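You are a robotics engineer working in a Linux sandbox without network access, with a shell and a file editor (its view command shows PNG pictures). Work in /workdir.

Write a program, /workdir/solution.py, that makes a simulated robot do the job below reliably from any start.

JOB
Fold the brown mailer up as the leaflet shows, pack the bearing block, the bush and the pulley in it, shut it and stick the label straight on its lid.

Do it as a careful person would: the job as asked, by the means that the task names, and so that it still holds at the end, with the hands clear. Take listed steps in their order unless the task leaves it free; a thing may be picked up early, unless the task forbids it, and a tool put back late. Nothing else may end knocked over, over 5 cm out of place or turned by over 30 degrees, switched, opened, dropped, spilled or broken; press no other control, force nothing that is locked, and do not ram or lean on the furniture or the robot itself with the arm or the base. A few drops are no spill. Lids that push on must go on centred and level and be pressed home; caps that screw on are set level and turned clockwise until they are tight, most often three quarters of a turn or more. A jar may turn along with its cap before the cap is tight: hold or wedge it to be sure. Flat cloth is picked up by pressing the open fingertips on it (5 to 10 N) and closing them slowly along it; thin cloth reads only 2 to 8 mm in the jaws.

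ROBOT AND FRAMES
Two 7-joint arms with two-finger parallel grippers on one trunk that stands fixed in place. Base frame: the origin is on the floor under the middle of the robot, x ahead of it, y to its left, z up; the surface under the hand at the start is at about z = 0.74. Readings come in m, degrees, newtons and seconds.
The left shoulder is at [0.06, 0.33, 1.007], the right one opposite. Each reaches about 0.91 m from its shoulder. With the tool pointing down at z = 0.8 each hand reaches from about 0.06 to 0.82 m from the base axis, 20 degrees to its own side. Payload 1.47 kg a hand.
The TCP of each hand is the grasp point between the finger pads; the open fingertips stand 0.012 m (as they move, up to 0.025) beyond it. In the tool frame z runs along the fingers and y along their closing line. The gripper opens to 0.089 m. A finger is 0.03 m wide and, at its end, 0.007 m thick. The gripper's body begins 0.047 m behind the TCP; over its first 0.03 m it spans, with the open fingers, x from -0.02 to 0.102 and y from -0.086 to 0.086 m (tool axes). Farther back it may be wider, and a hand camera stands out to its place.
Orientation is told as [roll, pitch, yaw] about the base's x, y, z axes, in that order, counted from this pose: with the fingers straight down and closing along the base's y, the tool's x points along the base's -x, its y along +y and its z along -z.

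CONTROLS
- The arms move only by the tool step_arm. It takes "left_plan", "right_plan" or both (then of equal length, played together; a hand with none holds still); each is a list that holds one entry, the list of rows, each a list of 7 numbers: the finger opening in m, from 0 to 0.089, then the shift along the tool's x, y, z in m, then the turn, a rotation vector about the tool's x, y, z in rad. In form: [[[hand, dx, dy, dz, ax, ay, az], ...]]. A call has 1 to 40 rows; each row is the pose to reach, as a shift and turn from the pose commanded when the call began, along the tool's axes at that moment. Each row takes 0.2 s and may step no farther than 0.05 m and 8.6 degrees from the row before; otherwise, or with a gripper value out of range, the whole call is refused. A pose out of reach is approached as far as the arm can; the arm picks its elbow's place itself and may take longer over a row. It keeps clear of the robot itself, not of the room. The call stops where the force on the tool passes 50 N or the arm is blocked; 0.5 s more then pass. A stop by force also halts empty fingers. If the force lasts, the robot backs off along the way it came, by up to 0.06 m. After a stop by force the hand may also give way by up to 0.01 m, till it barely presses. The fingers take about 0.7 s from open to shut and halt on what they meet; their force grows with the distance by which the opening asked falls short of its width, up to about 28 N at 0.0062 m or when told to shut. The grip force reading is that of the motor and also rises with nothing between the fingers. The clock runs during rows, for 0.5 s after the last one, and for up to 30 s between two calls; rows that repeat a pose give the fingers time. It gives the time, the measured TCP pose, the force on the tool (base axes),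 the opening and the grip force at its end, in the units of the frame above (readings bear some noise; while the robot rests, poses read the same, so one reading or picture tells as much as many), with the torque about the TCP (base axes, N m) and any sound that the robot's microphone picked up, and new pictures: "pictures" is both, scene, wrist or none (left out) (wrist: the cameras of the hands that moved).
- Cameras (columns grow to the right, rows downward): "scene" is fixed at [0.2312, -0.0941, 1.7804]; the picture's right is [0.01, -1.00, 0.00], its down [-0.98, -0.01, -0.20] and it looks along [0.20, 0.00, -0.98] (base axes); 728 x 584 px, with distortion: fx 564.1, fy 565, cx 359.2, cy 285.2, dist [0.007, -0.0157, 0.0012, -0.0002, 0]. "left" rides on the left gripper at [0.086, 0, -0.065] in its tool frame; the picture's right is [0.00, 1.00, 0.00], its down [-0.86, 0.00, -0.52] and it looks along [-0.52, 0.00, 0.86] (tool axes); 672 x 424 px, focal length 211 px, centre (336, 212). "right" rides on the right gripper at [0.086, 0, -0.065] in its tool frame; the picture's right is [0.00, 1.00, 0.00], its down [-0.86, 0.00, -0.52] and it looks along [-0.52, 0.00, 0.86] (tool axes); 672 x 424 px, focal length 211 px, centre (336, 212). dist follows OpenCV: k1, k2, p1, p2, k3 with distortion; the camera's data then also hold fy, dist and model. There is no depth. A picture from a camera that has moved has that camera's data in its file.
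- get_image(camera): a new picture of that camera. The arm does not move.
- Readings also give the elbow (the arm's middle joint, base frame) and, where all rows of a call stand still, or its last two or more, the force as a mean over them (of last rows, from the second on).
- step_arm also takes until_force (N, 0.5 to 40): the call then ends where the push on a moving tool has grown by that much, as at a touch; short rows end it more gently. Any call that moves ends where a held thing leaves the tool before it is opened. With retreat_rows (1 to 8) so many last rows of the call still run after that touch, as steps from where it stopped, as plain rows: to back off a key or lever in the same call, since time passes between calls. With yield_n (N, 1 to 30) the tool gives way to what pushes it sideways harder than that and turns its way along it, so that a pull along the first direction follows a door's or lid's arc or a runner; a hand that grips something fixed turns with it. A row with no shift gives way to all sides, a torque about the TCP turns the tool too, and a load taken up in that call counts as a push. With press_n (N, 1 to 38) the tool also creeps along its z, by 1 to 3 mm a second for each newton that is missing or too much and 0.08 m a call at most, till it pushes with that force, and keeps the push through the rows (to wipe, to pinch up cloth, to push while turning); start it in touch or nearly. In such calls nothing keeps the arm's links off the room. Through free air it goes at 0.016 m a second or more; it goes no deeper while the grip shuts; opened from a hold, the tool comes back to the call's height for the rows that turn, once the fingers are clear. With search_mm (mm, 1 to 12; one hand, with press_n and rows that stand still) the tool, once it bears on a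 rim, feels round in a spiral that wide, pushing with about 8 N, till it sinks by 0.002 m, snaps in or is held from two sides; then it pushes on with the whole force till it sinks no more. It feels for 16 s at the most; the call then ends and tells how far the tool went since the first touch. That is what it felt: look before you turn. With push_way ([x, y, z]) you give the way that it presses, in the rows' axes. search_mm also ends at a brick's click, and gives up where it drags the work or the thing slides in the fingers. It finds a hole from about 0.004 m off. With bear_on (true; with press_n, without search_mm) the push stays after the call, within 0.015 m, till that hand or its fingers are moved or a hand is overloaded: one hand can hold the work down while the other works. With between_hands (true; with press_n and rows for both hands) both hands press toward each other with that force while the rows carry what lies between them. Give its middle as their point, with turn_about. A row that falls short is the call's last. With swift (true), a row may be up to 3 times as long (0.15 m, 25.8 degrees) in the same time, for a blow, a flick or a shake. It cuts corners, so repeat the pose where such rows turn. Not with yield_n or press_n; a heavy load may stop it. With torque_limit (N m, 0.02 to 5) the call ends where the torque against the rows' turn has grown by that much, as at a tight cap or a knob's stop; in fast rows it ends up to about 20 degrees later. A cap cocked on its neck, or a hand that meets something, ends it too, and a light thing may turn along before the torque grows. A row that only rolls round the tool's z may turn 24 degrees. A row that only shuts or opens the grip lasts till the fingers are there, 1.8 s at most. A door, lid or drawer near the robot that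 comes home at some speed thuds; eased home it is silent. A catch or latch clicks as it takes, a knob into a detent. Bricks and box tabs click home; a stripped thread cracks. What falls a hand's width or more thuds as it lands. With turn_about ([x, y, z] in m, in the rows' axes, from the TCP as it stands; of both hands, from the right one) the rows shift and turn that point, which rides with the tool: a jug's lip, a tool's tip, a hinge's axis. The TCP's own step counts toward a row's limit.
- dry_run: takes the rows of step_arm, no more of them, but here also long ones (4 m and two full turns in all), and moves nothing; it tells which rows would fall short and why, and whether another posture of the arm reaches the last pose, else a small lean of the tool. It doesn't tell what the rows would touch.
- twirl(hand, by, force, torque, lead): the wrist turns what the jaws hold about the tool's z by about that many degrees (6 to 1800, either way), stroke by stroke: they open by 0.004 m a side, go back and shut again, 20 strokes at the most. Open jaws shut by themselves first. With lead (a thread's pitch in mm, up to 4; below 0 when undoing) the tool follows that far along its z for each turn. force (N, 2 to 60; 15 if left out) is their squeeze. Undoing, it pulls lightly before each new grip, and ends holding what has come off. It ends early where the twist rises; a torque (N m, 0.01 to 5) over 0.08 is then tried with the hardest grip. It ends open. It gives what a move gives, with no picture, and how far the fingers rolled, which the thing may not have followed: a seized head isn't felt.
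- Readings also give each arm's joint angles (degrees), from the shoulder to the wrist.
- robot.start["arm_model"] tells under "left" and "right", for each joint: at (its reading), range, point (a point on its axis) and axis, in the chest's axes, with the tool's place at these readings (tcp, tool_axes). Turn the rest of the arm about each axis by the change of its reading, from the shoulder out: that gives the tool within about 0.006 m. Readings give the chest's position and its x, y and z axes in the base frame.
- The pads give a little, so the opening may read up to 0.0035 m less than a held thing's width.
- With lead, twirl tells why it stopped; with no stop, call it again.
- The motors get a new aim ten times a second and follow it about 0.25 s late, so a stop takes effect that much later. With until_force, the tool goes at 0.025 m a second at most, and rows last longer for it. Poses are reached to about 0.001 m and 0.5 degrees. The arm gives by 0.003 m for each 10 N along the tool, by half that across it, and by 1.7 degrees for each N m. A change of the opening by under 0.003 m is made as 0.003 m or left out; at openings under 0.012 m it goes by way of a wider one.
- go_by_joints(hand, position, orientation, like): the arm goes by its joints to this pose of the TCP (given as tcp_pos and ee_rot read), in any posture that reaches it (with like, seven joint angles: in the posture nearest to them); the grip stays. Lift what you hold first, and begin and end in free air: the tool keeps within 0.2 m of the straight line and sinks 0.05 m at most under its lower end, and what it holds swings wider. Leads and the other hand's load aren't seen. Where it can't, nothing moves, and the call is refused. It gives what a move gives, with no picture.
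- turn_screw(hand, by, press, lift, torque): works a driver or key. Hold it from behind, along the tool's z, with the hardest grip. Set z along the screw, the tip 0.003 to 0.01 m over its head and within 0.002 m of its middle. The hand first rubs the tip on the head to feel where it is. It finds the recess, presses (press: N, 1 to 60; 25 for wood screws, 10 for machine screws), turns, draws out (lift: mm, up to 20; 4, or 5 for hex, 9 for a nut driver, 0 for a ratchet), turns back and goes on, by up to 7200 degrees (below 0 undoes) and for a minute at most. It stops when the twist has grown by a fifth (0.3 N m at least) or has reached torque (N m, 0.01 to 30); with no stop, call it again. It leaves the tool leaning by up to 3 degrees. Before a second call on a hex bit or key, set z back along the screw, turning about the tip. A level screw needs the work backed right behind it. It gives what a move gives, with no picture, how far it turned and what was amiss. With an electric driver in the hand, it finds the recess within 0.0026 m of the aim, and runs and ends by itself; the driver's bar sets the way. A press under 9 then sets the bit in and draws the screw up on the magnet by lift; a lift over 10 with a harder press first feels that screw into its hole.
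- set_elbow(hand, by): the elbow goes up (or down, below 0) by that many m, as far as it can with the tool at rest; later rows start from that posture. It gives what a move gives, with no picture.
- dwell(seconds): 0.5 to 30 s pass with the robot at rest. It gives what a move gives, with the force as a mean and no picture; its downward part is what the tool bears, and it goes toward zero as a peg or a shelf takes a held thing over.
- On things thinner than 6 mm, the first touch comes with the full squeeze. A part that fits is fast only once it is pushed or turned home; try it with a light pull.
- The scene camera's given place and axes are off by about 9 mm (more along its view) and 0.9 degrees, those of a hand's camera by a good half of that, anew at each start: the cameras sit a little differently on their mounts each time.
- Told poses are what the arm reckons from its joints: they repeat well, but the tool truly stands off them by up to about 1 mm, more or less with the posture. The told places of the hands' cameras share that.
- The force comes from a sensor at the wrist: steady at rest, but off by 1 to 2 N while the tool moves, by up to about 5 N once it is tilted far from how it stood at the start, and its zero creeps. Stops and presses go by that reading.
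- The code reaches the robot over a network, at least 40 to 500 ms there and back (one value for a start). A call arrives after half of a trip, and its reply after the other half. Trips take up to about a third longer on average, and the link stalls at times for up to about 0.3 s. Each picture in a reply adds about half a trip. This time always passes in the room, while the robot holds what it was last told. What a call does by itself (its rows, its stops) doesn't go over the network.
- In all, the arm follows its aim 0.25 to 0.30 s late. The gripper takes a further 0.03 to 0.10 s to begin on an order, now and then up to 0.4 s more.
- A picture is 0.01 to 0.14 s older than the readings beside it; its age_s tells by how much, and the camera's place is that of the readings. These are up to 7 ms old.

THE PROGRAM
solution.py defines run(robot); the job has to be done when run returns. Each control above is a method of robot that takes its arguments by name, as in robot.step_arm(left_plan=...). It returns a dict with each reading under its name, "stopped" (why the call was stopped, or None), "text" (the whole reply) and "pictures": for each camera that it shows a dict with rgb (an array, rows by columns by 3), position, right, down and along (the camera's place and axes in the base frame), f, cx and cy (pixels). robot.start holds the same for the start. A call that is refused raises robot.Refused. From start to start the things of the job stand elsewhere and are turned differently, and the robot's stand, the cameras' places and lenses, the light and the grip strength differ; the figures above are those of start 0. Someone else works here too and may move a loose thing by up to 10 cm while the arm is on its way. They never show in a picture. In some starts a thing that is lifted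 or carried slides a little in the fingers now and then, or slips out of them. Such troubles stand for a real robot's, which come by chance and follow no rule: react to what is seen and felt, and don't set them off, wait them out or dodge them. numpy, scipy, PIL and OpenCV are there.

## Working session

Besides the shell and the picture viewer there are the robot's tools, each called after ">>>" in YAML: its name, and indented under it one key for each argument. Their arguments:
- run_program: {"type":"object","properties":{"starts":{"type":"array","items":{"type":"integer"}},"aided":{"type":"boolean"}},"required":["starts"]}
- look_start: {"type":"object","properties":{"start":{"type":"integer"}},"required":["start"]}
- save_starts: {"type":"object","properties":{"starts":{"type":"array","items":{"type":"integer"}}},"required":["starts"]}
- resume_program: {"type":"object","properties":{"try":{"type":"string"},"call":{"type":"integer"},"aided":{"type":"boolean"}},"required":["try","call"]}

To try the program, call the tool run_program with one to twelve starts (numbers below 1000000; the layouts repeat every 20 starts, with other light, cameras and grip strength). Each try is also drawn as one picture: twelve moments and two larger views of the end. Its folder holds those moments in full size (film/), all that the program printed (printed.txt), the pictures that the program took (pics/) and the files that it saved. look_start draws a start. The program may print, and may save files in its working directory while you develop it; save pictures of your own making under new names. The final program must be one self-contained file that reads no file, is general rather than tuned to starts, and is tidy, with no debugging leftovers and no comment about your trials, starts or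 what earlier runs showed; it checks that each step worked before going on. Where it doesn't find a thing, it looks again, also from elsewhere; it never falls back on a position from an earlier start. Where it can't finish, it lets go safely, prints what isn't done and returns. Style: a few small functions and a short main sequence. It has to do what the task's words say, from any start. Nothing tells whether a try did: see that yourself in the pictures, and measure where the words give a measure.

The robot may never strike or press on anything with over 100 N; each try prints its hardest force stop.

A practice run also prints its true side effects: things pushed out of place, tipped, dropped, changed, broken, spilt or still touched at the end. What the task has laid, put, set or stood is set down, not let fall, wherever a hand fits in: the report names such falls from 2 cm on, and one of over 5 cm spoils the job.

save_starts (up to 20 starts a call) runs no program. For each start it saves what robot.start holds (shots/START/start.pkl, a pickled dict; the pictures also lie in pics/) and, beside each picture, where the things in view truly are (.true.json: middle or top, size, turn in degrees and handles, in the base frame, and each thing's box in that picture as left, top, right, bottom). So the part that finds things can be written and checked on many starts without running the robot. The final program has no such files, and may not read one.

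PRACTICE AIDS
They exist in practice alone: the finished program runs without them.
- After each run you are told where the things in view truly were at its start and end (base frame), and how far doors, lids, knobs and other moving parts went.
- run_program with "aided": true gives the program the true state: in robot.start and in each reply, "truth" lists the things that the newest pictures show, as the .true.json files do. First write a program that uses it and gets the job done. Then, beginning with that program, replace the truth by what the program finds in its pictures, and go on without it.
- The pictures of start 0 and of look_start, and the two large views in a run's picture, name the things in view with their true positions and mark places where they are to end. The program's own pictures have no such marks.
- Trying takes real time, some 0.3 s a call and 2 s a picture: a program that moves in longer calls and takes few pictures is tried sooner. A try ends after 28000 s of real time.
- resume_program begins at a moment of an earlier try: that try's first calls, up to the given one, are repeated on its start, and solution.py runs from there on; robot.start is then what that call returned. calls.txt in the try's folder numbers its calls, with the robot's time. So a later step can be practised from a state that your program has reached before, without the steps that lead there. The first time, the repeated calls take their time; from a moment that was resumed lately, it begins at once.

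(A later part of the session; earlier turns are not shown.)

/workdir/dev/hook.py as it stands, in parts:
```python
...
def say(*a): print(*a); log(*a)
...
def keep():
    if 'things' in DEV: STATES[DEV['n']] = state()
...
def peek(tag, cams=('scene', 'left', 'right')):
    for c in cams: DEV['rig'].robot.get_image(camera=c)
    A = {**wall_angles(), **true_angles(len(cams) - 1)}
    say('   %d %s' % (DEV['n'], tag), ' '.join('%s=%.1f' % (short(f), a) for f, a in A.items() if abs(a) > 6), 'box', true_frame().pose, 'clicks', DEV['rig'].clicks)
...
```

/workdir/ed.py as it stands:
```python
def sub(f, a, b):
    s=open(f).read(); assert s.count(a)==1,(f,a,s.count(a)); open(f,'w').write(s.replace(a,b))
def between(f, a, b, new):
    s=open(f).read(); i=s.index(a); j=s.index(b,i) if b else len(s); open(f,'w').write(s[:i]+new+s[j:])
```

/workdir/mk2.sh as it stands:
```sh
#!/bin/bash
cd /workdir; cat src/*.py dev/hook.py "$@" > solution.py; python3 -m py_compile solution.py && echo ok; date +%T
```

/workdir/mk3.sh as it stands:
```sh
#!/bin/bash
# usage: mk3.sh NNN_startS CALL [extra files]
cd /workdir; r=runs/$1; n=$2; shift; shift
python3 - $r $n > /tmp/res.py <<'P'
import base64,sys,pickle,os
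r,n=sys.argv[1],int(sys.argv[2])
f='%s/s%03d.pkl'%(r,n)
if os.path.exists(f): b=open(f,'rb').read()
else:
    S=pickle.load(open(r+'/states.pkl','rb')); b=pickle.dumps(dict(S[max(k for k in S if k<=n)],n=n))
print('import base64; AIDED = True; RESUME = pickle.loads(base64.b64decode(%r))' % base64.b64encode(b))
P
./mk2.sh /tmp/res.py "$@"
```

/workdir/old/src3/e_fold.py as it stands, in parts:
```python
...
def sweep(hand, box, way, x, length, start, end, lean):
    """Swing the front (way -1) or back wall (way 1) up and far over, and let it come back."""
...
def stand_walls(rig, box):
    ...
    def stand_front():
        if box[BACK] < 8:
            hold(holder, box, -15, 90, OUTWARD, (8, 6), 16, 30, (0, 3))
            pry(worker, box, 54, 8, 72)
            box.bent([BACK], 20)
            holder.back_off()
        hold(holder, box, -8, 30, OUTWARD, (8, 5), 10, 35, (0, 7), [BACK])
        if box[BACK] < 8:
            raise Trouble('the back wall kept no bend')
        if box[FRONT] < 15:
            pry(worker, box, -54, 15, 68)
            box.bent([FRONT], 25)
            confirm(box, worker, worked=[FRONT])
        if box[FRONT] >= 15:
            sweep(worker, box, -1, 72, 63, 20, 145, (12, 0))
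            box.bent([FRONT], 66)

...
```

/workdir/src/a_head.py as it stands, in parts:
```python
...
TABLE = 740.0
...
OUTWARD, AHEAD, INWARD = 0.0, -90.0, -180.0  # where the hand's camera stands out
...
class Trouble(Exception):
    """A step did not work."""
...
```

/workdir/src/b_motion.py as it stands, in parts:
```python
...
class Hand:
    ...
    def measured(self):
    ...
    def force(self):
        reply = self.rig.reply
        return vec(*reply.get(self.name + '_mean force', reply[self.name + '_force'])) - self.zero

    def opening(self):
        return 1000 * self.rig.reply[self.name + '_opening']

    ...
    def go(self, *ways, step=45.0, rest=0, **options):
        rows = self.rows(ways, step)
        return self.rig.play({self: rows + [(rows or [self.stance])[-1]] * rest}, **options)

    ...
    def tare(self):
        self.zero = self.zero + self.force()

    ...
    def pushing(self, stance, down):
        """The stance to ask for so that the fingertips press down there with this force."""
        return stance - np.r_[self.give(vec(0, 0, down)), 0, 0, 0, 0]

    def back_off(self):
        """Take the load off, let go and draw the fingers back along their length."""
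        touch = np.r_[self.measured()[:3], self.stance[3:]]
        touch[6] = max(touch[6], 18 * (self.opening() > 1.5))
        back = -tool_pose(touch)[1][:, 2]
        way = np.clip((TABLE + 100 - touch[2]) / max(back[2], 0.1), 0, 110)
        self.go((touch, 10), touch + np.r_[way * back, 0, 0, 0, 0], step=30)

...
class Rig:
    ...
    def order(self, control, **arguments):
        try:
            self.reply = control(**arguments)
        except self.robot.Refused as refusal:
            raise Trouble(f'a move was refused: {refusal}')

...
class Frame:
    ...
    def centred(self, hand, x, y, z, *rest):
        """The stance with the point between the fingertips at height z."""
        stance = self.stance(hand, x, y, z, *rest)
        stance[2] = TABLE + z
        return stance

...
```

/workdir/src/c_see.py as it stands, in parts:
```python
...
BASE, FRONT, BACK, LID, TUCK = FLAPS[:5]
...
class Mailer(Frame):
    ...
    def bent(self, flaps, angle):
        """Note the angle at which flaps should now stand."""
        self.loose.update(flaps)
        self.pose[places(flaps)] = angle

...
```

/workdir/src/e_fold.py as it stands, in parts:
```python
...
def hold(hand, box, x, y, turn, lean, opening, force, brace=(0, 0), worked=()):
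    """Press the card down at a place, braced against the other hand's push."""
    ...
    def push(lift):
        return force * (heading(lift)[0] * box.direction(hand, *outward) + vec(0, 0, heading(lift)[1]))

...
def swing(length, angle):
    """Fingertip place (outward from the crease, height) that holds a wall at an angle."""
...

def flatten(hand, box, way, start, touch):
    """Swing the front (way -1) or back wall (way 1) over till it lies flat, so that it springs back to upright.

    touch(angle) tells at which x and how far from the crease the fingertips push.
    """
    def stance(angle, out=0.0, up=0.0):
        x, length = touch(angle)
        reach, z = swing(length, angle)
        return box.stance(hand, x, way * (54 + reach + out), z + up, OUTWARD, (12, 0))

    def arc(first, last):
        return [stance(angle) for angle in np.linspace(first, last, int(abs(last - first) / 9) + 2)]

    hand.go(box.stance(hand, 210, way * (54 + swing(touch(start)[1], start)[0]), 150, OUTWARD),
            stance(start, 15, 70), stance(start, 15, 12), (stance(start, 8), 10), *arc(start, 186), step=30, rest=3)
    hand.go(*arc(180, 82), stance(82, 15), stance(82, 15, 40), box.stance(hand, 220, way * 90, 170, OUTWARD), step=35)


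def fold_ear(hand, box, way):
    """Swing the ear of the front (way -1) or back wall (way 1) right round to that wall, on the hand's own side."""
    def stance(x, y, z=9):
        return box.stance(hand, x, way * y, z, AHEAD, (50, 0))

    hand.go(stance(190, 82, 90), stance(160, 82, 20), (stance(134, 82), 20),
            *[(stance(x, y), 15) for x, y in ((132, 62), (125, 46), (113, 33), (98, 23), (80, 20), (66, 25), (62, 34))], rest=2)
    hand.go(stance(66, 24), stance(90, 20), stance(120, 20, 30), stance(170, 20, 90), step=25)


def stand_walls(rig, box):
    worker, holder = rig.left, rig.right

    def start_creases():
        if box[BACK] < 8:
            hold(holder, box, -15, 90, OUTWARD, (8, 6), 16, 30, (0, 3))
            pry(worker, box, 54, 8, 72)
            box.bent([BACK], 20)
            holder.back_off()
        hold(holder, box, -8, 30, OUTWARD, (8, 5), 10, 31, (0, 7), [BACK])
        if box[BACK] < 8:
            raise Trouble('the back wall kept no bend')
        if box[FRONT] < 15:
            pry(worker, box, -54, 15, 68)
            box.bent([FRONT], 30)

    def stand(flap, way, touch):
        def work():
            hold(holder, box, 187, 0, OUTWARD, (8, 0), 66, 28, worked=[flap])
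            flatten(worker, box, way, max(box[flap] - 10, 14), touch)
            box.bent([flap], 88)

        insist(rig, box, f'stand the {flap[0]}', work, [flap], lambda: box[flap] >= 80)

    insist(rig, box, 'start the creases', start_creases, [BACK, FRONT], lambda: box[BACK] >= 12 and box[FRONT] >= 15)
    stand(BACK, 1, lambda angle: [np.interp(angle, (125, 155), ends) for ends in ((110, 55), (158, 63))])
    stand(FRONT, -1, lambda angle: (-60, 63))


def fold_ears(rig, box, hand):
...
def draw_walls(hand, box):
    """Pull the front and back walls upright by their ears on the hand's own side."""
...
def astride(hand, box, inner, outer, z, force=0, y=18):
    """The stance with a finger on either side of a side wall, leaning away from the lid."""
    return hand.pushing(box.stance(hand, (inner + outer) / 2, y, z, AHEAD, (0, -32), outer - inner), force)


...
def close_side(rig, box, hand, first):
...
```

```bash
cd /workdir && sed -n '/===== stand the back/,$p' runs/097_start27/log.txt | cut -c1-230 | head -90
```

```text
===== stand the back wall 58
59 t=121 hold<stand r tip [187.8   0.1] 16.0 err [ 0.8  0.1 -0.1] F [-0.2 -0.4] -0.4 op 66.2 q3 7 q7 110 
60 t=122 hold<stand r tip [187.5  -0.9] 5.2 err [ 0.5 -0.9  0.6] F [0.3 0.5] 0.7 op 66.2 q3 7 q7 110 
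61 t=124 bear<hold r tip [187.    1.2] 2.8 err [-5.3 -7.2 16.5] F [-3.1  0.6] 24.1 op 70.9 q3 7 q7 110 
62 t=126 bear<hold r tip [187.    1.5] 2.3 err [-4.  -8.4 18.1] F [0.3 1.6] 28.4 op 71.6 q3 6 q7 111 
63 t=126 LOOK confirm<hold [0.8]  at [467.  120.   91.1] tilt 0 err [ 0.2 -0.8 -0.1] fw=31/30 bw=23/24
65 t=137 flatten<stand l tip [54.8 12.2] 33.7 err [0. 0. 0.] F [0.2 1.7] 5.1 op 0.0 q3 -90 q7 158 stopped in row 4 (left hand): the force on the tool passed its limit at 62 N (the readings are from after the stop); the commanded p
66 t=139 back_off<stand_back l tip [68.4 12.9] 99.1 err [ 0.5 -0.6 -0.9] F [ 0.4 -0.2] 0.1 op 0.0 q3 -79 q7 155 
67 t=141 back_off<stand_back r tip [201.2   4.8] 97.6 err [ 0.5  0.4 -2.4] F [0.1 0.6] 0.3 op 67.0 q3 5 q7 111 
68 t=143 stand_back<inspect l tip [201.3 -24.8] 167.2 err [ 1.6 -1.4 -2.8] F [-0.1 -0.1] 0.3 op 88.6 q3 -72 q7 139 
68 t=143 stand_back<inspect r tip [201.5 -16.9] 167.5 err [ 1.2 -0.4 -2.5] F [0.  0.5] 0.2 op 88.9 q3 4 q7 120 
72 t=147 LOOK inspect<stand [0.74, 0.64]  at [513.  128.   71.9] tilt 0 err [ 0.8 -0.1 -0. ] fw=31/31 bw=75/75 beL=0/-5
73 t=150 hold<stand r tip [187.5   0.6] 15.6 err [ 0.5  0.6 -0.5] F [-0.1 -0.2] -0.4 op 65.5 q3 3 q7 134 
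74 t=151 hold<stand r tip [187.4   0.2] 5.1 err [0.4 0.2 0.5] F [0.4 0.3] 1.7 op 65.9 q3 3 q7 133 
75 t=153 bear<hold r tip [186.9   1.2] 3.3 err [-7.8 -4.5 16.2] F [-2.1  1.9] 25.7 op 69.8 q3 3 q7 133 
76 t=153 LOOK confirm<hold [0.77]  at [513.  128.   71.9] tilt 0 err [ 1.2  0.3 -0.2] fw=31/31 bw=75/75 beR=0/-5 beL=0/-5
77 t=160 flatten<stand l tip [64.8  1.1] 41.0 err [0. 0. 0.] F [-0.9  1.1] 6.2 op 9.7 q3 2 q7 73 stopped in row 30 (left hand): the force on the tool passed its limit at 60 N (the readings are from after the stop); the commanded p
78 t=162 back_off<stand_back r tip [202.1   1.3] 98.4 err [ 0.6 -0.5 -1.6] F [0.1 0.3] 0.5 op 65.5 q3 1 q7 135 
79 t=164 back_off<stand_back l tip [77.5  5.3] 96.2 err [ 1.4  1.1 -3.8] F [0.3 0.5] -0.1 op 0.0 q3 1 q7 73 
80 t=165 stand_back<inspect l tip [198.7  44.3] 165.7 err [ 2.5  0.7 -4.3] F [0. 0.] 0.6 op 88.9 q3 -6 q7 89 
80 t=165 stand_back<inspect r tip [184.7 -82.1] 167.8 err [ 1.  -0.5 -2.2] F [0.4 0.5] 0.7 op 88.9 q3 -0 q7 118 
84 t=167 LOOK inspect<stand [0.84, 0.68]  at [557.  114.   55.2] tilt 0 err [-0.2  0.   0.1] fw=31/31 bw=81/80 beR=0/-6 beL=0/-6
===== stand the front wall 84
85 t=171 hold<stand r tip [187.3   0.4] 16.1 err [0.3 0.4 0. ] F [-0.5  0. ] -0.4 op 66.2 q3 1 q7 155 
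86 t=172 hold<stand r tip [186.9   0.2] 5.1 err [-0.1  0.2  0.5] F [0.5 0.5] 1.6 op 66.2 q3 1 q7 154 
87 t=174 bear<hold r tip [186.4   0.3] 3.3 err [-9.6 -3.  16.3] F [-2.4  0.6] 23.6 op 70.6 q3 1 q7 154 
88 t=175 bear<hold r tip [186.4   0.6] 2.9 err [-9.6 -3.6 18.1] F [-1.8  0.4] 27.3 op 71.3 q3 1 q7 154 
89 t=175 LOOK confirm<hold [0.84]  at [557.  114.   55.2] tilt 0 err [-0.2  0.2  0.1] fw=32/31 bw=81/80 beR=0/-6 beL=0/-6
91 t=187 flatten<stand l tip [-58.5 -25.8] 24.9 err [  1.5 -12.7  23.9] F [-0.9 -3.9] 32.0 op 0.0 q3 15 q7 76 
92 t=192 flatten<stand l tip [219.9 -90. ] 170.8 err [-0.1  0.   0.5] F [0.2 0.5] 0.7 op 0.0 q3 4 q7 63 
94 t=195 back_off<stand_back r tip [200.4   1.5] 99.5 err [ 0.2 -0.2 -0.5] F [0.  0.2] 0.0 op 66.2 q3 -1 q7 156 
95 t=197 stand_back<inspect l tip [172.  103.2] 169.8 err [ 0.   0.2 -0.2] F [0.3 0.4] 0.9 op 88.9 q3 -2 q7 92 
95 t=197 stand_back<inspect r tip [ 156.7 -125.2] 169.5 err [-0.2 -0.4 -0.5] F [0.2 0.3] 0.6 op 88.9 q3 -2 q7 115 
97 t=197 LOOK inspect<stand [0.72, 0.41]  at [551.  117.   57.3] tilt 0 err [ 1.   0.4 -0.2] fw=79/81 bw=80/79 feR=0/-6 beL=0/-6
98 t=200 hold<stand r tip [187.3   0.5] 15.9 err [ 0.3  0.5 -0.2] F [-0.3 -0.1] -0.5 op 65.9 q3 0 q7 152 
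99 t=202 hold<stand r tip [186.2  -0.5] 5.1 err [-0.8 -0.5  0.5] F [ 0.6 -0.1] 2.4 op 65.9 q3 0 q7 152 
100 t=204 bear<hold r tip [186.4   0.2] 3.2 err [-9.4 -2.8 15.7] F [-3.   0.4] 24.3 op 69.8 q3 1 q7 152 
101 t=205 bear<hold r tip [186.4   0.6] 2.9 err [-8.6 -3.1 16.9] F [-1.3  0.1] 26.7 op 70.9 q3 0 q7 152 
102 t=205 LOOK confirm<hold [0.74]  at [551.  117.   57.3] tilt 0 err [ 2.4  0.7 -0.4] fw=78/81 bw=80/79 feR=0/-6 beR=0/-6 beL=0/-6
103 t=214 flatten<stand l tip [-59.2 -25.4] 24.9 err [  0.8 -12.3  23.8] F [-1.5 -3.1] 32.9 op 0.0 q3 13 q7 76 
104 t=220 flatten<stand l tip [220.  -89.2] 170.3 err [0.  0.8 0.3] F [0.2 0.1] -0.2 op 0.0 q3 3 q7 64 
106 t=222 back_off<stand_back r tip [201.9   0.6] 99.9 err [ 0.5  0.  -0.1] F [0.4 0. ] 0.2 op 65.9 q3 -2 q7 154 
107 t=224 stand_back<inspect l tip [177.7  94.2] 169.4 err [ 0.2  0.2 -0.6] F [-0.3  0.1] -0.1 op 88.9 q3 -4 q7 90 
107 t=224 stand_back<inspect r tip [ 157.9 -124.3] 169.6 err [ 0.3  0.3 -0.4] F [0.3 0.3] 0.6 op 88.9 q3 -3 q7 115 
109 t=224 LOOK inspect<stand [0.68, 0.44]  at [547.  119.   58.1] tilt 0 err [ 0.6  0.3 -0.1] fw=84/84 bw=79/78 feR=0/-9 beL=0/-6
   112 walls fw=84.4 bw=77.9 feR=-8.9 box [547.  119.   58.1] clicks 0
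===== fold the ears in 112
113 t=229 hold<fold_ears r tip [35.1 -5.8] 16.0 err [ 0.1  0.2 -0.4] F [-0.1 -0.3] -0.6 op 19.4 q3 9 q7 75 
114 t=230 hold<fold_ears r tip [35.3 -5.8] 5.1 err [0.3 0.2 0.2] F [0.2 0.2] 1.1 op 19.4 q3 8 q7 75 
115 t=232 bear<hold r tip [41.1 -5.9] 0.7 err [-6.5 -3.9 20.8] F [ 5.3 -0.1] 27.3 op 23.0 q3 8 q7 75 
116 t=234 bear<hold r tip [41. -6.] 0.5 err [-11.6  -3.6  25.1] F [ 1.7 -0.2] 30.1 op 23.0 q3 9 q7 75 
117 t=234 LOOK confirm<hold [0.67] BAD at [547.  119.   58.1] tilt 0 err [ 3.   0.4 -0.2] fw=84/84 bw=78/78 feR=0/-9 beR=0/-6
118 t=242 fold_ear<fold_ears l tip [61. 34.] 14.4 err [-1.   0.   0.1] F [ 1.  -1.7] -0.6 op 0.0 q3 20 q7 -47 
119 t=244 fold_ear<fold_ears l tip [169.2  20.5] 95.2 err [-0.8  0.5 -0.1] F [ 0.6 -0.8] -0.6 op 0.0 q3 18 q7 -41 
120 t=249 fold_ear<fold_ears l tip [ 61.2 -33.6] 14.5 err [-0.8  0.4  0.1] F [1.6 0.1] -0.9 op 0.0 q3 21 q7 -40 
121 t=251 fold_ear<fold_ears l tip [169.4 -20. ] 96.5 err [-0.6 -0.   0.4] F [ 0.9 -0.5] -0.9 op 0.0 q3 19 q7 -40 
122 t=252 back_off<stand_back l tip [172.4 -19.6] 100.3 err [-0.7  0.1  0.3] F [ 0.6 -0.6] -0.6 op 0.0 q3 19 q7 -39 
124 t=255 back_off<stand_back r tip [57.2 -6. ] 100.3 err [0.2 0.1 0.3] F [0.1 0.1] 0.4 op 19.4 q3 10 q7 74 
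125 t=260 stand_back<inspect l tip [179.9  89.2] 170.0 err [-0.1 -0.1  0. ] F [ 0.1 -0.4] -0.3 op 88.9 q3 -7 q7 90 
125 t=260 stand_back<inspect r tip [ 158.7 -123.6] 169.3 err [-0.1 -0.3 -0.7] F [ 0.2 -0.1] 0.4 op 88.9 q3 -4 q7 115 
127 t=260 LOOK inspect<fold_ears [0.56, 0.52]  at [547.  119.   58.1] tilt 0 err [ 0.2  0.6 -0.1] fw=77/77 bw=72/72 feR=0/-9 feL=88/87 beL=88/87
   130 ears fw=77.0 bw=72.0 feR=-8.8 feL=86.7 beL=87.2 box [547.  119.   58.1] clicks 0
===== fold the ears in 130
131 t=266 hold<fold_ears l tip [34.4 -6.4] 16.2 err [-0.6 -0.4 -0.1] F [ 0.2 -0.2] -0.2 op 20.5 q3 12 q7 -17 
132 t=267 hold<fold_ears l tip [34.8 -6.4] 4.8 err [-0.2 -0.4 -0. ] F [-0.1  0.1] 0.5 op 20.5 q3 12 q7 -17 
133 t=269 bear<hold l tip [39.7 -5.5] 1.4 err [  7.2 -10.8  18.3] F [ 5.7 -5.9] 22.3 op 22.3 q3 12 q7 -18 
134 t=271 bear<hold l tip [40.  -5.5] 0.9 err [ 3.7 -9.8 20.7] F [ 1.  -0.1] 30.0 op 23.8 q3 12 q7 -18 
135 t=271 LOOK confirm<hold [0.45]  at [546.  119.   58.1] tilt 0 err [-0.1 -0.1 -0.1] fw=76/77 bw=69/72 feR=0/-9 feL=88/87 beL=88/87
136 t=278 fold_ear<fold_ears r tip [61.8 33.7] 15.4 err [-0.2 -0.3  1.1] F [ 0.2 -0.7] -0.4 op 0.0 q3 8 q7 -74 
137 t=280 fold_ear<fold_ears r tip [170.9  20. ] 95.2 err [ 0.9  0.  -0.1] F [-0.   0.4] -0.7 op 0.0 q3 11 q7 -56 
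138 t=285 fold_ear<fold_ears r tip [ 62.  -33.8] 14.4 err [0.  0.2 0.1] F [-0.1  1.6] -0.6 op 0.0 q3 7 q7 -62 
139 t=287 fold_ear<fold_ears r tip [170.5 -19.6] 95.4 err [0.5 0.4 0.1] F [-0.1  0.4] -0.6 op 0.0 q3 8 q7 -52 
140 t=288 back_off<stand_back r tip [176.5 -19.5] 100.3 err [0.5 0.1 0.3] F [-0.1  0.6] -0.8 op 0.0 q3 7 q7 -50 
142 t=291 back_off<stand_back l tip [56.6 -6.1] 99.6 err [ 0.2  0.  -0.4] F [ 0.  -0.3] 0.3 op 20.5 q3 13 q7 -19 
143 t=296 stand_back<inspect l tip [180.   89.3] 170.2 err [-0.2  0.2  0.2] F [-0.2  0.1] 0.7 op 88.9 q3 -7 q7 90 
143 t=296 stand_back<inspect r tip [ 159.3 -123.2] 169.3 err [ 0.3 -0.2 -0.7] F [ 0.1 -0.1] 0.2 op 88.9 q3 -4 q7 115 
145 t=296 LOOK inspect<fold_ears [0.67, 0.67]  at [548.  122.   57.3] tilt 0 err [-0.1  0.3  0.4] fw=75/76 bw=72/71 feR=89/88 feL=89/87 beR=87/-99 beL=88/87
   148 ears fw=76.3 bw=71.3 feR=87.6 feL=86.6 beL=87.1 box [548.  122.   57.3] clicks 0
steps thecrea@26 bacwall@58 frowall@84 earin@112 earin@130 end@148
label [-427.9 -107.4] yaw 55 [0.815, 0.816]
```

View /workdir/runs/097_start27/film.png

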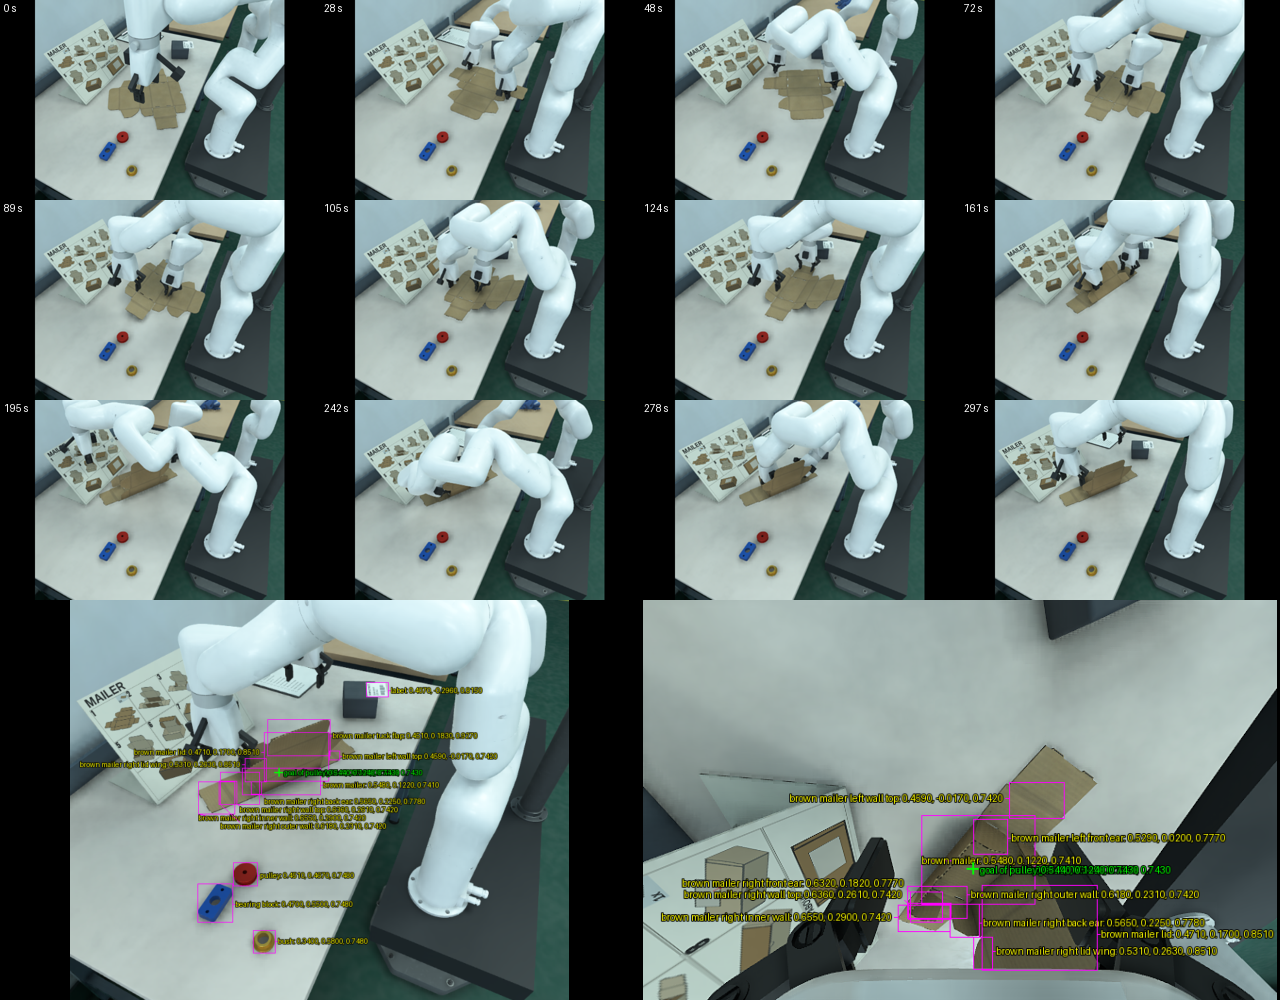

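```bash
cd /workdir && cat > dev/x10.py <<'E'
def experiment(rig, box, parts, label, edge):
    hand, holder = rig.left, rig.right
    hold(holder, box, 187, 0, OUTWARD, (8, 0), 66, 28, worked=[BACK])
    for way, x, length, ends in ((1, 110, 158, (145, 150, 155)), (-1, -60, 63, (145, 150, 155))):
        def stance(angle, out=0.0, up=0.0):
            reach, z = swing(length, angle)
            return box.stance(hand, x, way * (54 + reach + out), z + up, OUTWARD, (12, 0))
        def arc(first, last):
            return [stance(angle) for angle in np.linspace(first, last, int(abs(last - first) / 9) + 2)]
        start = 15
        hand.go(box.stance(hand, 210, way * (54 + swing(length, start)[0]), 150, OUTWARD), stance(start, 15, 70), stance(start, 15, 12), (stance(start, 8), 10), *arc(start, 70), step=30)
        for end, wait in [(e, 0) for e in ends] + [(ends[-1], 15)]:
            hand.go(*arc(70, end), step=30, rest=3)
            if wait: rig.order(rig.robot.dwell, seconds=wait)
            peek('way %d end %d wait %d F %s' % (way, end, wait, hand.force()), ('scene', 'right'))
            hand.go(*arc(end, 70), stance(70, 15), step=30, rest=3)
            peek('   rest', ('scene', 'right'))
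        hand.go(stance(70, 15, 40), box.stance(hand, 220, way * 90, 170, OUTWARD), step=35)
E
./mk3.sh 097_start27 58 dev/x10.py
```

```text
ok
14:47:58
```

>>> resume_program:
  try: "097_start27"
  call: 58
  aided: true

```text
start 27: the program ran to its end; ended at 236 s after 59 calls; force stops 0; side effects: ship box left inner is still touched; picture: runs/098_start27/film.png
truly, at the start (base frame, m): brown mailer middle [0.413, 0.144, 0.741], turned -58.0 degrees; bearing block middle [0.47, 0.55, 0.748], turned -89.0 degrees; brown mailer inside top [0.416, 0.146, 0.743], turned -58.0 degrees; bush middle [0.34, 0.58, 0.748], turned -97.0 degrees; pulley middle [0.451, 0.467, 0.748], turned 1.0 degrees; label middle [0.407, -0.296, 0.815], turned -68.0 degrees; brown mailer right outer wall middle [0.482, 0.033, 0.741], turned to -0.0 degrees (shut 90.0, open 0.0); brown mailer right wall top middle [0.5, 0.004, 0.741], turned to 0.0 degrees (shut 90.0, open 0.0); brown mailer right front ear middle [0.404, -0.002, 0.741], turned to -0.0 degrees (shut 90.0, open 0.0); brown mailer right inner wall middle [0.518, -0.025, 0.741], turned to 0.0 degrees (shut 90.0, open 0.0); brown mailer right back ear middle [0.547, 0.087, 0.741], turned to 0.0 degrees (shut 90.0, open 0.0); brown mailer front wall middle [0.34, 0.098, 0.741], turned to 0.0 degrees (shut 90.0, open 0.0); brown mailer back wall middle [0.485, 0.189, 0.741], turned to -0.0 degrees (shut 90.0, open 0.0); brown mailer right lid wing middle [0.615, 0.14, 0.741], turned to 0.0 degrees (shut 90.0, open 0.0); brown mailer left inner wall middle [0.307, 0.313, 0.741], turned to 0.0 degrees (shut 90.0, open 0.0); brown mailer lid middle [0.557, 0.233, 0.741], turned to -0.0 degrees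 (shut 90.0, open 0.0)
truly, at the end (base frame, m): brown mailer middle [0.466, 0.12, 0.742], turned 91.0 degrees; bearing block middle [0.47, 0.55, 0.748], turned -89.0 degrees; brown mailer inside top [0.462, 0.12, 0.743], turned 91.0 degrees; bush middle [0.34, 0.58, 0.748], turned -97.0 degrees; pulley middle [0.451, 0.467, 0.748], turned 1.0 degrees; label middle [0.407, -0.296, 0.815], turned -68.0 degrees; brown mailer left inner wall middle [0.471, -0.079, 0.741], turned to 0.6 degrees (shut 90.0, open 0.0); brown mailer left wall top middle [0.47, -0.045, 0.741], turned to -0.6 degrees (shut 90.0, open 0.0); brown mailer left outer wall middle [0.469, -0.01, 0.742], turned to -0.0 degrees (shut 90.0, open 0.0); brown mailer left back ear middle [0.41, 0.0, 0.771], turned to -0.9 degrees (shut 90.0, open 0.0); brown mailer left front ear middle [0.525, 0.003, 0.771], turned to -1.0 degrees (shut 90.0, open 0.0); brown mailer left lid wing middle [0.406, 0.008, 0.856], turned to 0.1 degrees (shut 90.0, open 0.0); brown mailer right front ear middle [0.519, 0.24, 0.771], turned to -1.0 degrees (shut 90.0, open 0.0); brown mailer back wall middle [0.407, 0.118, 0.773], turned to 81.1 degrees (shut 90.0, open 0.0); brown mailer front wall middle [0.522, 0.121, 0.773], turned to 85.4 degrees (shut 90.0, open 0.0); label feeder middle [0.453, -0.277, 0.777], turned -68.0 degrees
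truly, parts that move: brown mailer right outer wall turns from 90 (shut) to 0 (open) degrees: -0 at the start, -0 to 2.9 on the way, 0.1 at the end; brown mailer right wall top turns from 90 (shut) to 0 (open) degrees: 0 at the start, 0 to 0.2 on the way, 0.2 at the end; brown mailer right front ear turns from 90 (shut) to 0 (open) degrees: -0 at the start, -1.4 to -0 on the way, -1 at the end; brown mailer right inner wall turns from 90 (shut) to 0 (open) degrees: 0 at the start, 0 to 0 on the way, 0 at the end; brown mailer right back ear turns from 90 (shut) to 0 (open) degrees: 0 at the start, -5.5 to 0.6 on the way, -1 at the end; brown mailer front wall turns from 90 (shut) to 0 (open) degrees: 0 at the start, 0 to 143.1 on the way, 85.4 at the end; brown mailer back wall turns from 90 (shut) to 0 (open) degrees: -0 at the start, -0 to 81.6 on the way, 81.1 at the end; brown mailer right lid wing turns from 90 (shut) to 0 (open) degrees: 0 at the start, -1.5 to 11.3 on the way, 1.5 at the end
   67 way 1 end 145 wait 0 F [-1.2  0.1  0.9] fw=31.6 bw=136.7 l=9.9 wL=9.7 box [468.  120.   90.6] clicks 0
   70    rest fw=31.0 bw=64.3 box [468.  120.   90.6] clicks 0
   73 way 1 end 150 wait 0 F [-1.3  0.2  1.6] fw=31.6 bw=139.2 l=13.5 wL=10.6 box [468.  120.   90.6] clicks 0
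   76    rest fw=31.0 bw=64.0 box [468.  120.   90.6] clicks 0
   79 way 1 end 155 wait 0 F [-1.4 -0.3  2.2] fw=31.6 bw=138.7 wL=11.2 box [468.  120.   90.6] clicks 0
   82    rest fw=31.0 bw=77.8 l=8.3 box [468.  120.   90.6] clicks 0
   86 way 1 end 155 wait 15 F [0.1 0.  2.4] fw=31.6 bw=137.4 wL=11.0 box [468.  120.   90.6] clicks 0
   89    rest fw=31.0 bw=81.5 l=10.1 box [468.  120.   90.6] clicks 0
   94 way -1 end 145 wait 0 F [2.5 0.4 4.6] fw=135.5 bw=81.2 l=10.1 box [466.  120.   91.1] clicks 0
   97    rest fw=72.2 bw=81.2 l=10.1 box [466.  120.   91.1] clicks 0
   100 way -1 end 150 wait 0 F [3.9 0.5 7.3] fw=139.1 bw=81.2 l=10.1 box [466.  120.   91.1] clicks 0
   103    rest fw=77.7 bw=81.1 l=10.1 box [466.  120.   91.1] clicks 0
   106 way -1 end 155 wait 0 F [ 4.   1.6 11.9] fw=141.0 bw=81.1 l=10.1 feR=-8.1 box [466.  120.   91.1] clicks 0
   109    rest fw=80.9 bw=81.1 l=10.1 box [466.  120.   91.1] clicks 0
   113 way -1 end 155 wait 15 F [3.1 0.2 9. ] fw=143.1 bw=81.1 l=10.0 feR=-14.1 box [466.  120.   91.1] clicks 0
   116    rest fw=85.4 bw=81.1 l=10.0 box [466.  120.   91.1] clicks 0
steps  end@117
label [-414.7   67.3] yaw 21 [0.815, 0.816]
```

```bash
cd /workdir && python3 - <<'E'
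from ed import *
f='src/e_fold.py'
between(f,'def flatten(hand','def fold_ear(','''def sweep(hand, box, way, start, touch):
    """Swing the front (way -1) or back wall (way 1) as far over as it goes, and hold it there till the crease has set.

    touch(angle) tells at which x and how far from the crease the fingertips push.
    """
    def stance(angle, out=0.0, up=0.0):
        x, length = touch(angle)
        reach, z = swing(length, angle)
        return box.stance(hand, x, way * (54 + reach + out), z + up, OUTWARD, (12, 0))

    def arc(first, last):
        return [stance(angle) for angle in np.linspace(first, last, int(abs(last - first) / 9) + 2)]

    hand.go(box.stance(hand, 210, way * (54 + swing(touch(start)[1], start)[0]), 150, OUTWARD),
            stance(start, 15, 70), stance(start, 15, 12), (stance(start, 8), 10), *arc(start, 135), (stance(153), 5), step=30)
    hand.rig.order(hand.rig.robot.dwell, seconds=20)
    hand.go(*arc(144, 72), stance(72, 15), stance(72, 15, 40), box.stance(hand, 220, way * 90, 170, OUTWARD), step=35)


''')
sub(f,"flatten(worker","sweep(worker")
sub(f,"(125, 155), ends","(108, 135), ends")
sub(f,"box.bent([flap], 88)","box.bent([flap], 82)")
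sub(f,"box[flap] >= 80","box[flap] >= 72")
sub(f,"(66, 25), (62, 34))]","(66, 25), (62, 31))]")
E
cat > dev/x9.py <<'E'
def experiment(rig, box, parts, label, edge):
    global RESUME
    RESUME = None
    I = globals()['insist']
    globals()['insist'] = lambda rig, box, what, *a, **k: None if 'creases' in what else I(rig, box, what, *a, **k)
    try:
        stand_walls(rig, box)
        peek('walls')
        for hand in rig.hands:
            fold_ears(rig, box, hand)
            peek('ears')
        keep()
        hand = rig.right
        for way in (1, -1):
            for y in (22, 28, 34, 40, 46, 52):
                hand.go(box.stance(hand, 98, way * y, 75, OUTWARD), rest=1)
                hand.tare()
                hand.go(box.stance(hand, 98, way * y, 35, OUTWARD), step=2, until_force=1.0)
                say('way', way, 'y', y, 'z %.1f' % (hand.measured()[2] - TABLE), hand.force())
                hand.go(box.stance(hand, 98, way * y, 75, OUTWARD))
        peek('probed')
    except Trouble as t: say(t)
E
./mk3.sh 097_start27 58 dev/x9.py
```

```text
ok
14:53:00
```

>>> resume_program:
  try: "097_start27"
  call: 58
  aided: true

```text
start 27: the program ran to its end; ended at 335 s after 105 calls; force stops 0; side effects: none; picture: runs/099_start27/film.png
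truly, at the start (base frame, m): brown mailer middle [0.413, 0.144, 0.741], turned -58.0 degrees; bearing block middle [0.47, 0.55, 0.748], turned -89.0 degrees; brown mailer inside top [0.416, 0.146, 0.743], turned -58.0 degrees; bush middle [0.34, 0.58, 0.748], turned -97.0 degrees; pulley middle [0.451, 0.467, 0.748], turned 1.0 degrees; label middle [0.407, -0.296, 0.815], turned -68.0 degrees; brown mailer right outer wall middle [0.482, 0.033, 0.741], turned to -0.0 degrees (shut 90.0, open 0.0); brown mailer right wall top middle [0.5, 0.004, 0.741], turned to 0.0 degrees (shut 90.0, open 0.0); brown mailer right front ear middle [0.404, -0.002, 0.741], turned to -0.0 degrees (shut 90.0, open 0.0); brown mailer right inner wall middle [0.518, -0.025, 0.741], turned to 0.0 degrees (shut 90.0, open 0.0); brown mailer right back ear middle [0.547, 0.087, 0.741], turned to 0.0 degrees (shut 90.0, open 0.0); brown mailer front wall middle [0.34, 0.098, 0.741], turned to 0.0 degrees (shut 90.0, open 0.0); brown mailer back wall middle [0.485, 0.189, 0.741], turned to -0.0 degrees (shut 90.0, open 0.0); brown mailer right lid wing middle [0.615, 0.14, 0.741], turned to 0.0 degrees (shut 90.0, open 0.0); brown mailer left inner wall middle [0.307, 0.313, 0.741], turned to 0.0 degrees (shut 90.0, open 0.0); brown mailer lid middle [0.557, 0.233, 0.741], turned to -0.0 degrees (shut 90.0, open 0.0)
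truly, at the end (base frame, m): brown mailer middle [0.461, 0.119, 0.741], turned 88.0 degrees; bearing block middle [0.47, 0.55, 0.748], turned -89.0 degrees; brown mailer inside top [0.457, 0.119, 0.743], turned 88.0 degrees; bush middle [0.34, 0.58, 0.748], turned -97.0 degrees; pulley middle [0.451, 0.467, 0.748], turned 1.0 degrees; label middle [0.407, -0.296, 0.815], turned -68.0 degrees; brown mailer left front ear middle [0.496, 0.021, 0.776], turned to 84.2 degrees (shut 90.0, open 0.0); brown mailer front wall middle [0.522, 0.117, 0.772], turned to 77.7 degrees (shut 90.0, open 0.0); brown mailer left back ear middle [0.418, 0.022, 0.777], turned to 82.7 degrees (shut 90.0, open 0.0); brown mailer left outer wall middle [0.458, -0.011, 0.742], turned to 0.1 degrees (shut 90.0, open 0.0); brown mailer left wall top middle [0.457, -0.046, 0.742], turned to -0.5 degrees (shut 90.0, open 0.0); brown mailer left lid wing middle [0.368, 0.012, 0.851], turned to 0.1 degrees (shut 90.0, open 0.0); brown mailer left inner wall middle [0.456, -0.08, 0.742], turned to 0.4 degrees (shut 90.0, open 0.0); brown mailer right lid wing middle [0.375, 0.232, 0.852], turned to 1.2 degrees (shut 90.0, open 0.0); brown mailer back wall middle [0.398, 0.121, 0.772], turned to 72.4 degrees (shut 90.0, open 0.0); brown mailer lid middle [0.371, 0.122, 0.851], turned to -1.4 degrees (shut 90.0, open 0.0)
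truly, parts that move: brown mailer right outer wall turns from 90 (shut) to 0 (open) degrees: -0 at the start, -0 to 0.4 on the way, 0.1 at the end; brown mailer right wall top turns from 90 (shut) to 0 (open) degrees: 0 at the start, 0 to 0.2 on the way, 0.1 at the end; brown mailer right front ear turns from 90 (shut) to 0 (open) degrees: -0 at the start, -0.9 to 163.1 on the way, 84.8 at the end; brown mailer right inner wall turns from 90 (shut) to 0 (open) degrees: 0 at the start, 0 to 0 on the way, -0 at the end; brown mailer right back ear turns from 90 (shut) to 0 (open) degrees: 0 at the start, -20.6 to 164.6 on the way, 85.7 at the end; brown mailer front wall turns from 90 (shut) to 0 (open) degrees: 0 at the start, 0 to 140.3 on the way, 77.7 at the end; brown mailer back wall turns from 90 (shut) to 0 (open) degrees: -0 at the start, -0 to 145.1 on the way, 72.4 at the end; brown mailer right lid wing turns from 90 (shut) to 0 (open) degrees: 0 at the start, 0 to 1.4 on the way, 1.2 at the end
   88 walls fw=84.7 bw=85.2 beR=-8.6 beL=-8.6 box [466. 119.  91.] clicks 0
   106 ears fw=77.0 bw=78.1 feL=84.9 beR=-8.5 beL=85.8 box [466. 119.  91.] clicks 0
   124 ears fw=77.6 bw=79.5 feR=85.6 feL=84.8 beR=84.5 beL=85.7 box [465. 121.  91.] clicks 0
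way 1 y 22 z 59.2 [ 0.2 -0.1  0.8]
way 1 y 28 z 61.3 [-0.1  0.   0.6]
way 1 y 34 z 62.8 [-0.1 -0.1  0.5]
way 1 y 40 z 63.9 [-0.1  0.1  0.3]
way 1 y 46 z 64.8 [-0.2 -0.4  0.6]
way 1 y 52 z 65.5 [ 0.  -0.4  0.6]
way -1 y 22 z 62.1 [-0.4 -0.4  0.5]
way -1 y 28 z 63.8 [0.1 0.  0.6]
way -1 y 34 z 64.5 [-0.3 -0.3  0.2]
way -1 y 40 z 64.2 [-0.1  0.1  0.6]
way -1 y 46 z 63.3 [ 0.2 -0.1  0.5]
way -1 y 52 z 62.7 [ 0.2 -0.2  0.4]
   163 probed fw=77.7 bw=72.4 feR=84.2 beR=82.7 box [461.  119.   88.3] clicks 0
steps bacwall@58 frowall@73 earin@88 earin@106 end@163
label [-416.4   41.5] yaw 24 [0.815, 0.816]
```

```bash
cd /workdir && cat > dev/x11.py <<'E'
def experiment(rig, box, parts, label, edge):
    hand, holder = rig.left, rig.right
    def stance(x, z, opening, force=0):
        return holder.pushing(box.stance(holder, x, 0, z, OUTWARD, (0, 0), opening), force)
    hand.go(box.stance(hand, 60, 0, 150, OUTWARD, (0, 0), 50), box.stance(hand, -20, 0, 60, OUTWARD, (25, 0), 50))
    holder.go(stance(98, 110, 40), stance(98, 70, 40), rest=1)
    holder.tare()
    peek('above')
    for w in ((98, 60, 40, 2), (98, 58, 36, 5), (98, 56, 30, 8), (98, 54, 24, 12), (98, 50, 24, 18)):
        holder.go(stance(*w), step=30, rest=2)
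        peek('%s z %.1f op %.1f F %s' % (w, holder.measured()[2] - TABLE, holder.opening(), holder.force()))
E
./mk3.sh 099_start27 124 dev/x11.py
```

```text
ok
14:58:40
```

>>> resume_program:
  try: "099_start27"
  call: 124
  aided: true

```text
start 27: the program ran to its end; ended at 298 s after 25 calls; force stops 0; side effects: ship box left front ear is still touched; ship box left back ear is still touched; ship box lid is still touched; ship box left dust is still touched; picture: runs/100_start27/film.png
truly, at the start (base frame, m): brown mailer middle [0.413, 0.144, 0.741], turned -58.0 degrees; bearing block middle [0.47, 0.55, 0.748], turned -89.0 degrees; brown mailer inside top [0.416, 0.146, 0.743], turned -58.0 degrees; bush middle [0.34, 0.58, 0.748], turned -97.0 degrees; pulley middle [0.451, 0.467, 0.748], turned 1.0 degrees; label middle [0.407, -0.296, 0.815], turned -68.0 degrees; brown mailer right outer wall middle [0.482, 0.033, 0.741], turned to -0.0 degrees (shut 90.0, open 0.0); brown mailer right wall top middle [0.5, 0.004, 0.741], turned to 0.0 degrees (shut 90.0, open 0.0); brown mailer right front ear middle [0.404, -0.002, 0.741], turned to -0.0 degrees (shut 90.0, open 0.0); brown mailer right inner wall middle [0.518, -0.025, 0.741], turned to 0.0 degrees (shut 90.0, open 0.0); brown mailer right back ear middle [0.547, 0.087, 0.741], turned to 0.0 degrees (shut 90.0, open 0.0); brown mailer front wall middle [0.34, 0.098, 0.741], turned to 0.0 degrees (shut 90.0, open 0.0); brown mailer back wall middle [0.485, 0.189, 0.741], turned to -0.0 degrees (shut 90.0, open 0.0); brown mailer right lid wing middle [0.615, 0.14, 0.741], turned to 0.0 degrees (shut 90.0, open 0.0); brown mailer left inner wall middle [0.307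, 0.313, 0.741], turned to 0.0 degrees (shut 90.0, open 0.0); brown mailer lid middle [0.557, 0.233, 0.741], turned to -0.0 degrees (shut 90.0, open 0.0)
truly, at the end (base frame, m): brown mailer middle [0.459, 0.124, 0.742], turned 94.0 degrees; bearing block middle [0.47, 0.55, 0.748], turned -89.0 degrees; brown mailer inside top [0.455, 0.124, 0.743], turned 94.0 degrees; bush middle [0.34, 0.58, 0.748], turned -97.0 degrees; pulley middle [0.451, 0.467, 0.748], turned 1.0 degrees; label middle [0.407, -0.296, 0.815], turned -68.0 degrees; brown mailer left back ear middle [0.436, 0.024, 0.772], turned to 81.7 degrees (shut 90.0, open 0.0); brown mailer left front ear middle [0.495, 0.028, 0.771], turned to 81.3 degrees (shut 90.0, open 0.0); brown mailer front wall middle [0.512, 0.128, 0.773], turned to 92.6 degrees (shut 90.0, open 0.0); brown mailer left outer wall middle [0.469, -0.006, 0.742], turned to 0.1 degrees (shut 90.0, open 0.0); brown mailer lid middle [0.395, 0.119, 0.856], turned to -9.7 degrees (shut 90.0, open 0.0); brown mailer left lid wing middle [0.402, 0.009, 0.856], turned to -2.9 degrees (shut 90.0, open 0.0); brown mailer back wall middle [0.405, 0.12, 0.773], turned to 89.1 degrees (shut 90.0, open 0.0); brown mailer left wall top middle [0.471, -0.04, 0.742], turned to -0.5 degrees (shut 90.0, open 0.0); brown mailer left inner wall middle [0.474, -0.075, 0.742], turned to 0.4 degrees (shut 90.0, open 0.0); brown mailer right front ear middle [0.481, 0.223, 0.771], turned to 84.8 degrees (shut 90.0, open 0.0)
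truly, parts that move: brown mailer right outer wall turns from 90 (shut) to 0 (open) degrees: -0 at the start, -0 to 0.4 on the way, 0.1 at the end; brown mailer right wall top turns from 90 (shut) to 0 (open) degrees: 0 at the start, 0 to 0.2 on the way, 0.1 at the end; brown mailer right front ear turns from 90 (shut) to 0 (open) degrees: -0 at the start, -0.9 to 163.1 on the way, 84.8 at the end; brown mailer right inner wall turns from 90 (shut) to 0 (open) degrees: 0 at the start, 0 to 0 on the way, -0 at the end; brown mailer right back ear turns from 90 (shut) to 0 (open) degrees: 0 at the start, -20.6 to 164.6 on the way, 85.7 at the end; brown mailer front wall turns from 90 (shut) to 0 (open) degrees: 0 at the start, 0 to 140.3 on the way, 92.6 at the end; brown mailer back wall turns from 90 (shut) to 0 (open) degrees: -0 at the start, -0 to 145.1 on the way, 89.1 at the end; brown mailer right lid wing turns from 90 (shut) to 0 (open) degrees: 0 at the start, 0 to 1.4 on the way, 1.3 at the end
   129 above fw=77.6 bw=77.2 feR=85.6 feL=84.8 beR=84.5 beL=85.7 box [465.  121.   90.6] clicks 0
   133 (98, 60, 40, 2) z 59.4 op 39.6 F [-0.2  0.   1.8] fw=77.4 bw=77.9 feR=85.9 feL=84.8 beR=85.1 beL=85.7 box [465.  121.   90.6] clicks 0
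   137 (98, 58, 36, 5) z 57.2 op 35.6 F [-0.4 -0.3  5.6] fw=80.4 bw=80.9 feR=86.1 feL=84.8 beR=85.3 beL=85.7 box [465.  121.   90.6] clicks 0
   141 (98, 56, 30, 8) z 55.4 op 29.9 F [-1.1  0.1  8.6] fw=83.6 bw=83.8 feR=85.7 feL=84.8 beR=85.1 beL=85.7 box [465.  121.   91.1] clicks 0
   145 (98, 54, 24, 12) z 51.7 op 24.5 F [-0.7  0.4 10.4] fw=88.2 bw=88.1 l=-8.0 feR=81.6 feL=84.8 beR=82.0 box [460. 124.  94.] clicks 0
   149 (98, 50, 24, 18) z 46.5 op 25.6 F [ 0.9  0.6 13.9] fw=92.6 bw=89.1 l=-9.7 feR=81.3 feL=84.8 beR=81.8 box [459. 124.  94.] clicks 0
steps  end@149
label [-415.3   81.2] yaw 18 [0.815, 0.816]
```

```bash
cd /workdir && python3 - <<'E'
from ed import *
f='src/e_fold.py'
between(f,'def draw_walls(','def astride(','''def draw_walls(hand, box):
    """Pull the front and back walls upright: press on the tips of their ears on the hand's own side, and close the fingers."""
    def stance(z, opening, lean=0, force=0):
        return hand.pushing(box.centred(hand, 98, 1, z, OUTWARD, (0, lean), opening), force)

    hand.back_off()
    hand.go(box.stance(hand, 170, -10, 130, AHEAD, opening=20), box.stance(hand, 170, -10, 130, OUTWARD, opening=46),
            stance(90, 46, -8), stance(70, 46, -3), rest=1)
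    hand.tare()
    for way in ((61, 46, -3, 3), (59, 39, -4, 6), (57, 32, -5, 9), (55, 25, -6, 12), (52, 18, -7, 17)):
        hand.go(stance(*way), rest=2)
    if hand.force()[2] < 10:
        raise Trouble('the fingers lost the ears')


''')
E
cat > dev/x12.py <<'E'
def experiment(rig, box, parts, label, edge):
    global RESUME
    RESUME = None
    D = globals()['draw_walls']
    def draw(hand, box):
        D(hand, box); peek('drawn z %.1f F %s' % (hand.measured()[2] - TABLE, hand.force()))
    globals()['draw_walls'] = draw
    try:
        close_side(rig, box, rig.left, first=True)
        peek('first')
        close_side(rig, box, rig.right, first=False)
        peek('second')
    except Trouble as t: say(t)
E
./mk3.sh 099_start27 124 dev/x12.py;  sed -n '/===== stand the back/,/===== fold/p' runs/099_start27/log.txt | cut -c1-200 | grep -v "hold\b"
```

```text
ok
15:04:35
===== stand the back wall 58
65 t=136 sweep<stand l tip [54.7 20.8] 33.3 err [-0.3  1.9  5.6] F [3.9 6. ] 13.9 op 0.0 q3 -89 q7 157 
67 t=161 sweep<stand l tip [220.   90.1] 169.9 err [ 0.   0.1 -0.1] F [-0.9  0.6] 0.2 op 0.0 q3 -59 q7 143 
69 t=164 back_off<stand_back r tip [201.5   3.6] 100.0 err [0.6 0.3 0. ] F [-0.1  0.5] -0.0 op 66.2 q3 6 q7 111 
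70 t=165 stand_back<inspect l tip [199.4 -23.3] 170.2 err [-0.2  0.2  0.2] F [-0.5  0. ] 0.1 op 88.6 q3 -71 q7 140 
70 t=165 stand_back<inspect r tip [200.1 -17.1] 171.0 err [-0.2 -0.6  1. ] F [-0.1  0.3] 0.4 op 88.9 q3 5 q7 120 
73 t=168 LOOK inspect<stand [0.79, 0.79]  at [469. 120.  91.] tilt 0 err [-0.1  0.3 -0.3] fw=31/31 bw=84/87 beR=0/-9 beL=0/-9
===== stand the front wall 73
78 t=184 sweep<stand l tip [-59.7 -23.1] 34.1 err [ 0.3 -4.2  6.4] F [ 1.9 -3.9] 6.7 op 0.0 q3 14 q7 109 
80 t=209 sweep<stand l tip [220.4 -89.6] 170.6 err [0.4 0.4 0.6] F [-0.1  0. ] -0.1 op 0.0 q3 -1 q7 89 
82 t=212 back_off<stand_back r tip [200.4   1.1] 99.8 err [ 0.1 -0.  -0.2] F [0.1 0.2] 0.1 op 65.9 q3 5 q7 111 
83 t=213 stand_back<inspect l tip [200.  -22.1] 169.7 err [ 0.3  0.1 -0.3] F [0.5 0.3] 0.2 op 88.9 q3 0 q7 91 
83 t=213 stand_back<inspect r tip [200.7 -17.5] 170.2 err [0.5 0.2 0.2] F [-0.1  0.2] 0.3 op 88.9 q3 5 q7 121 
85 t=213 LOOK inspect<stand [0.77, 0.74]  at [466. 119.  91.] tilt 0 err [1.  0.  0.1] fw=84/85 bw=83/85 beR=0/-9 beL=0/-9
   88 walls fw=84.7 bw=85.2 beR=-8.6 beL=-8.6 box [466. 119.  91.] clicks 0
===== fold the ears in 88
```

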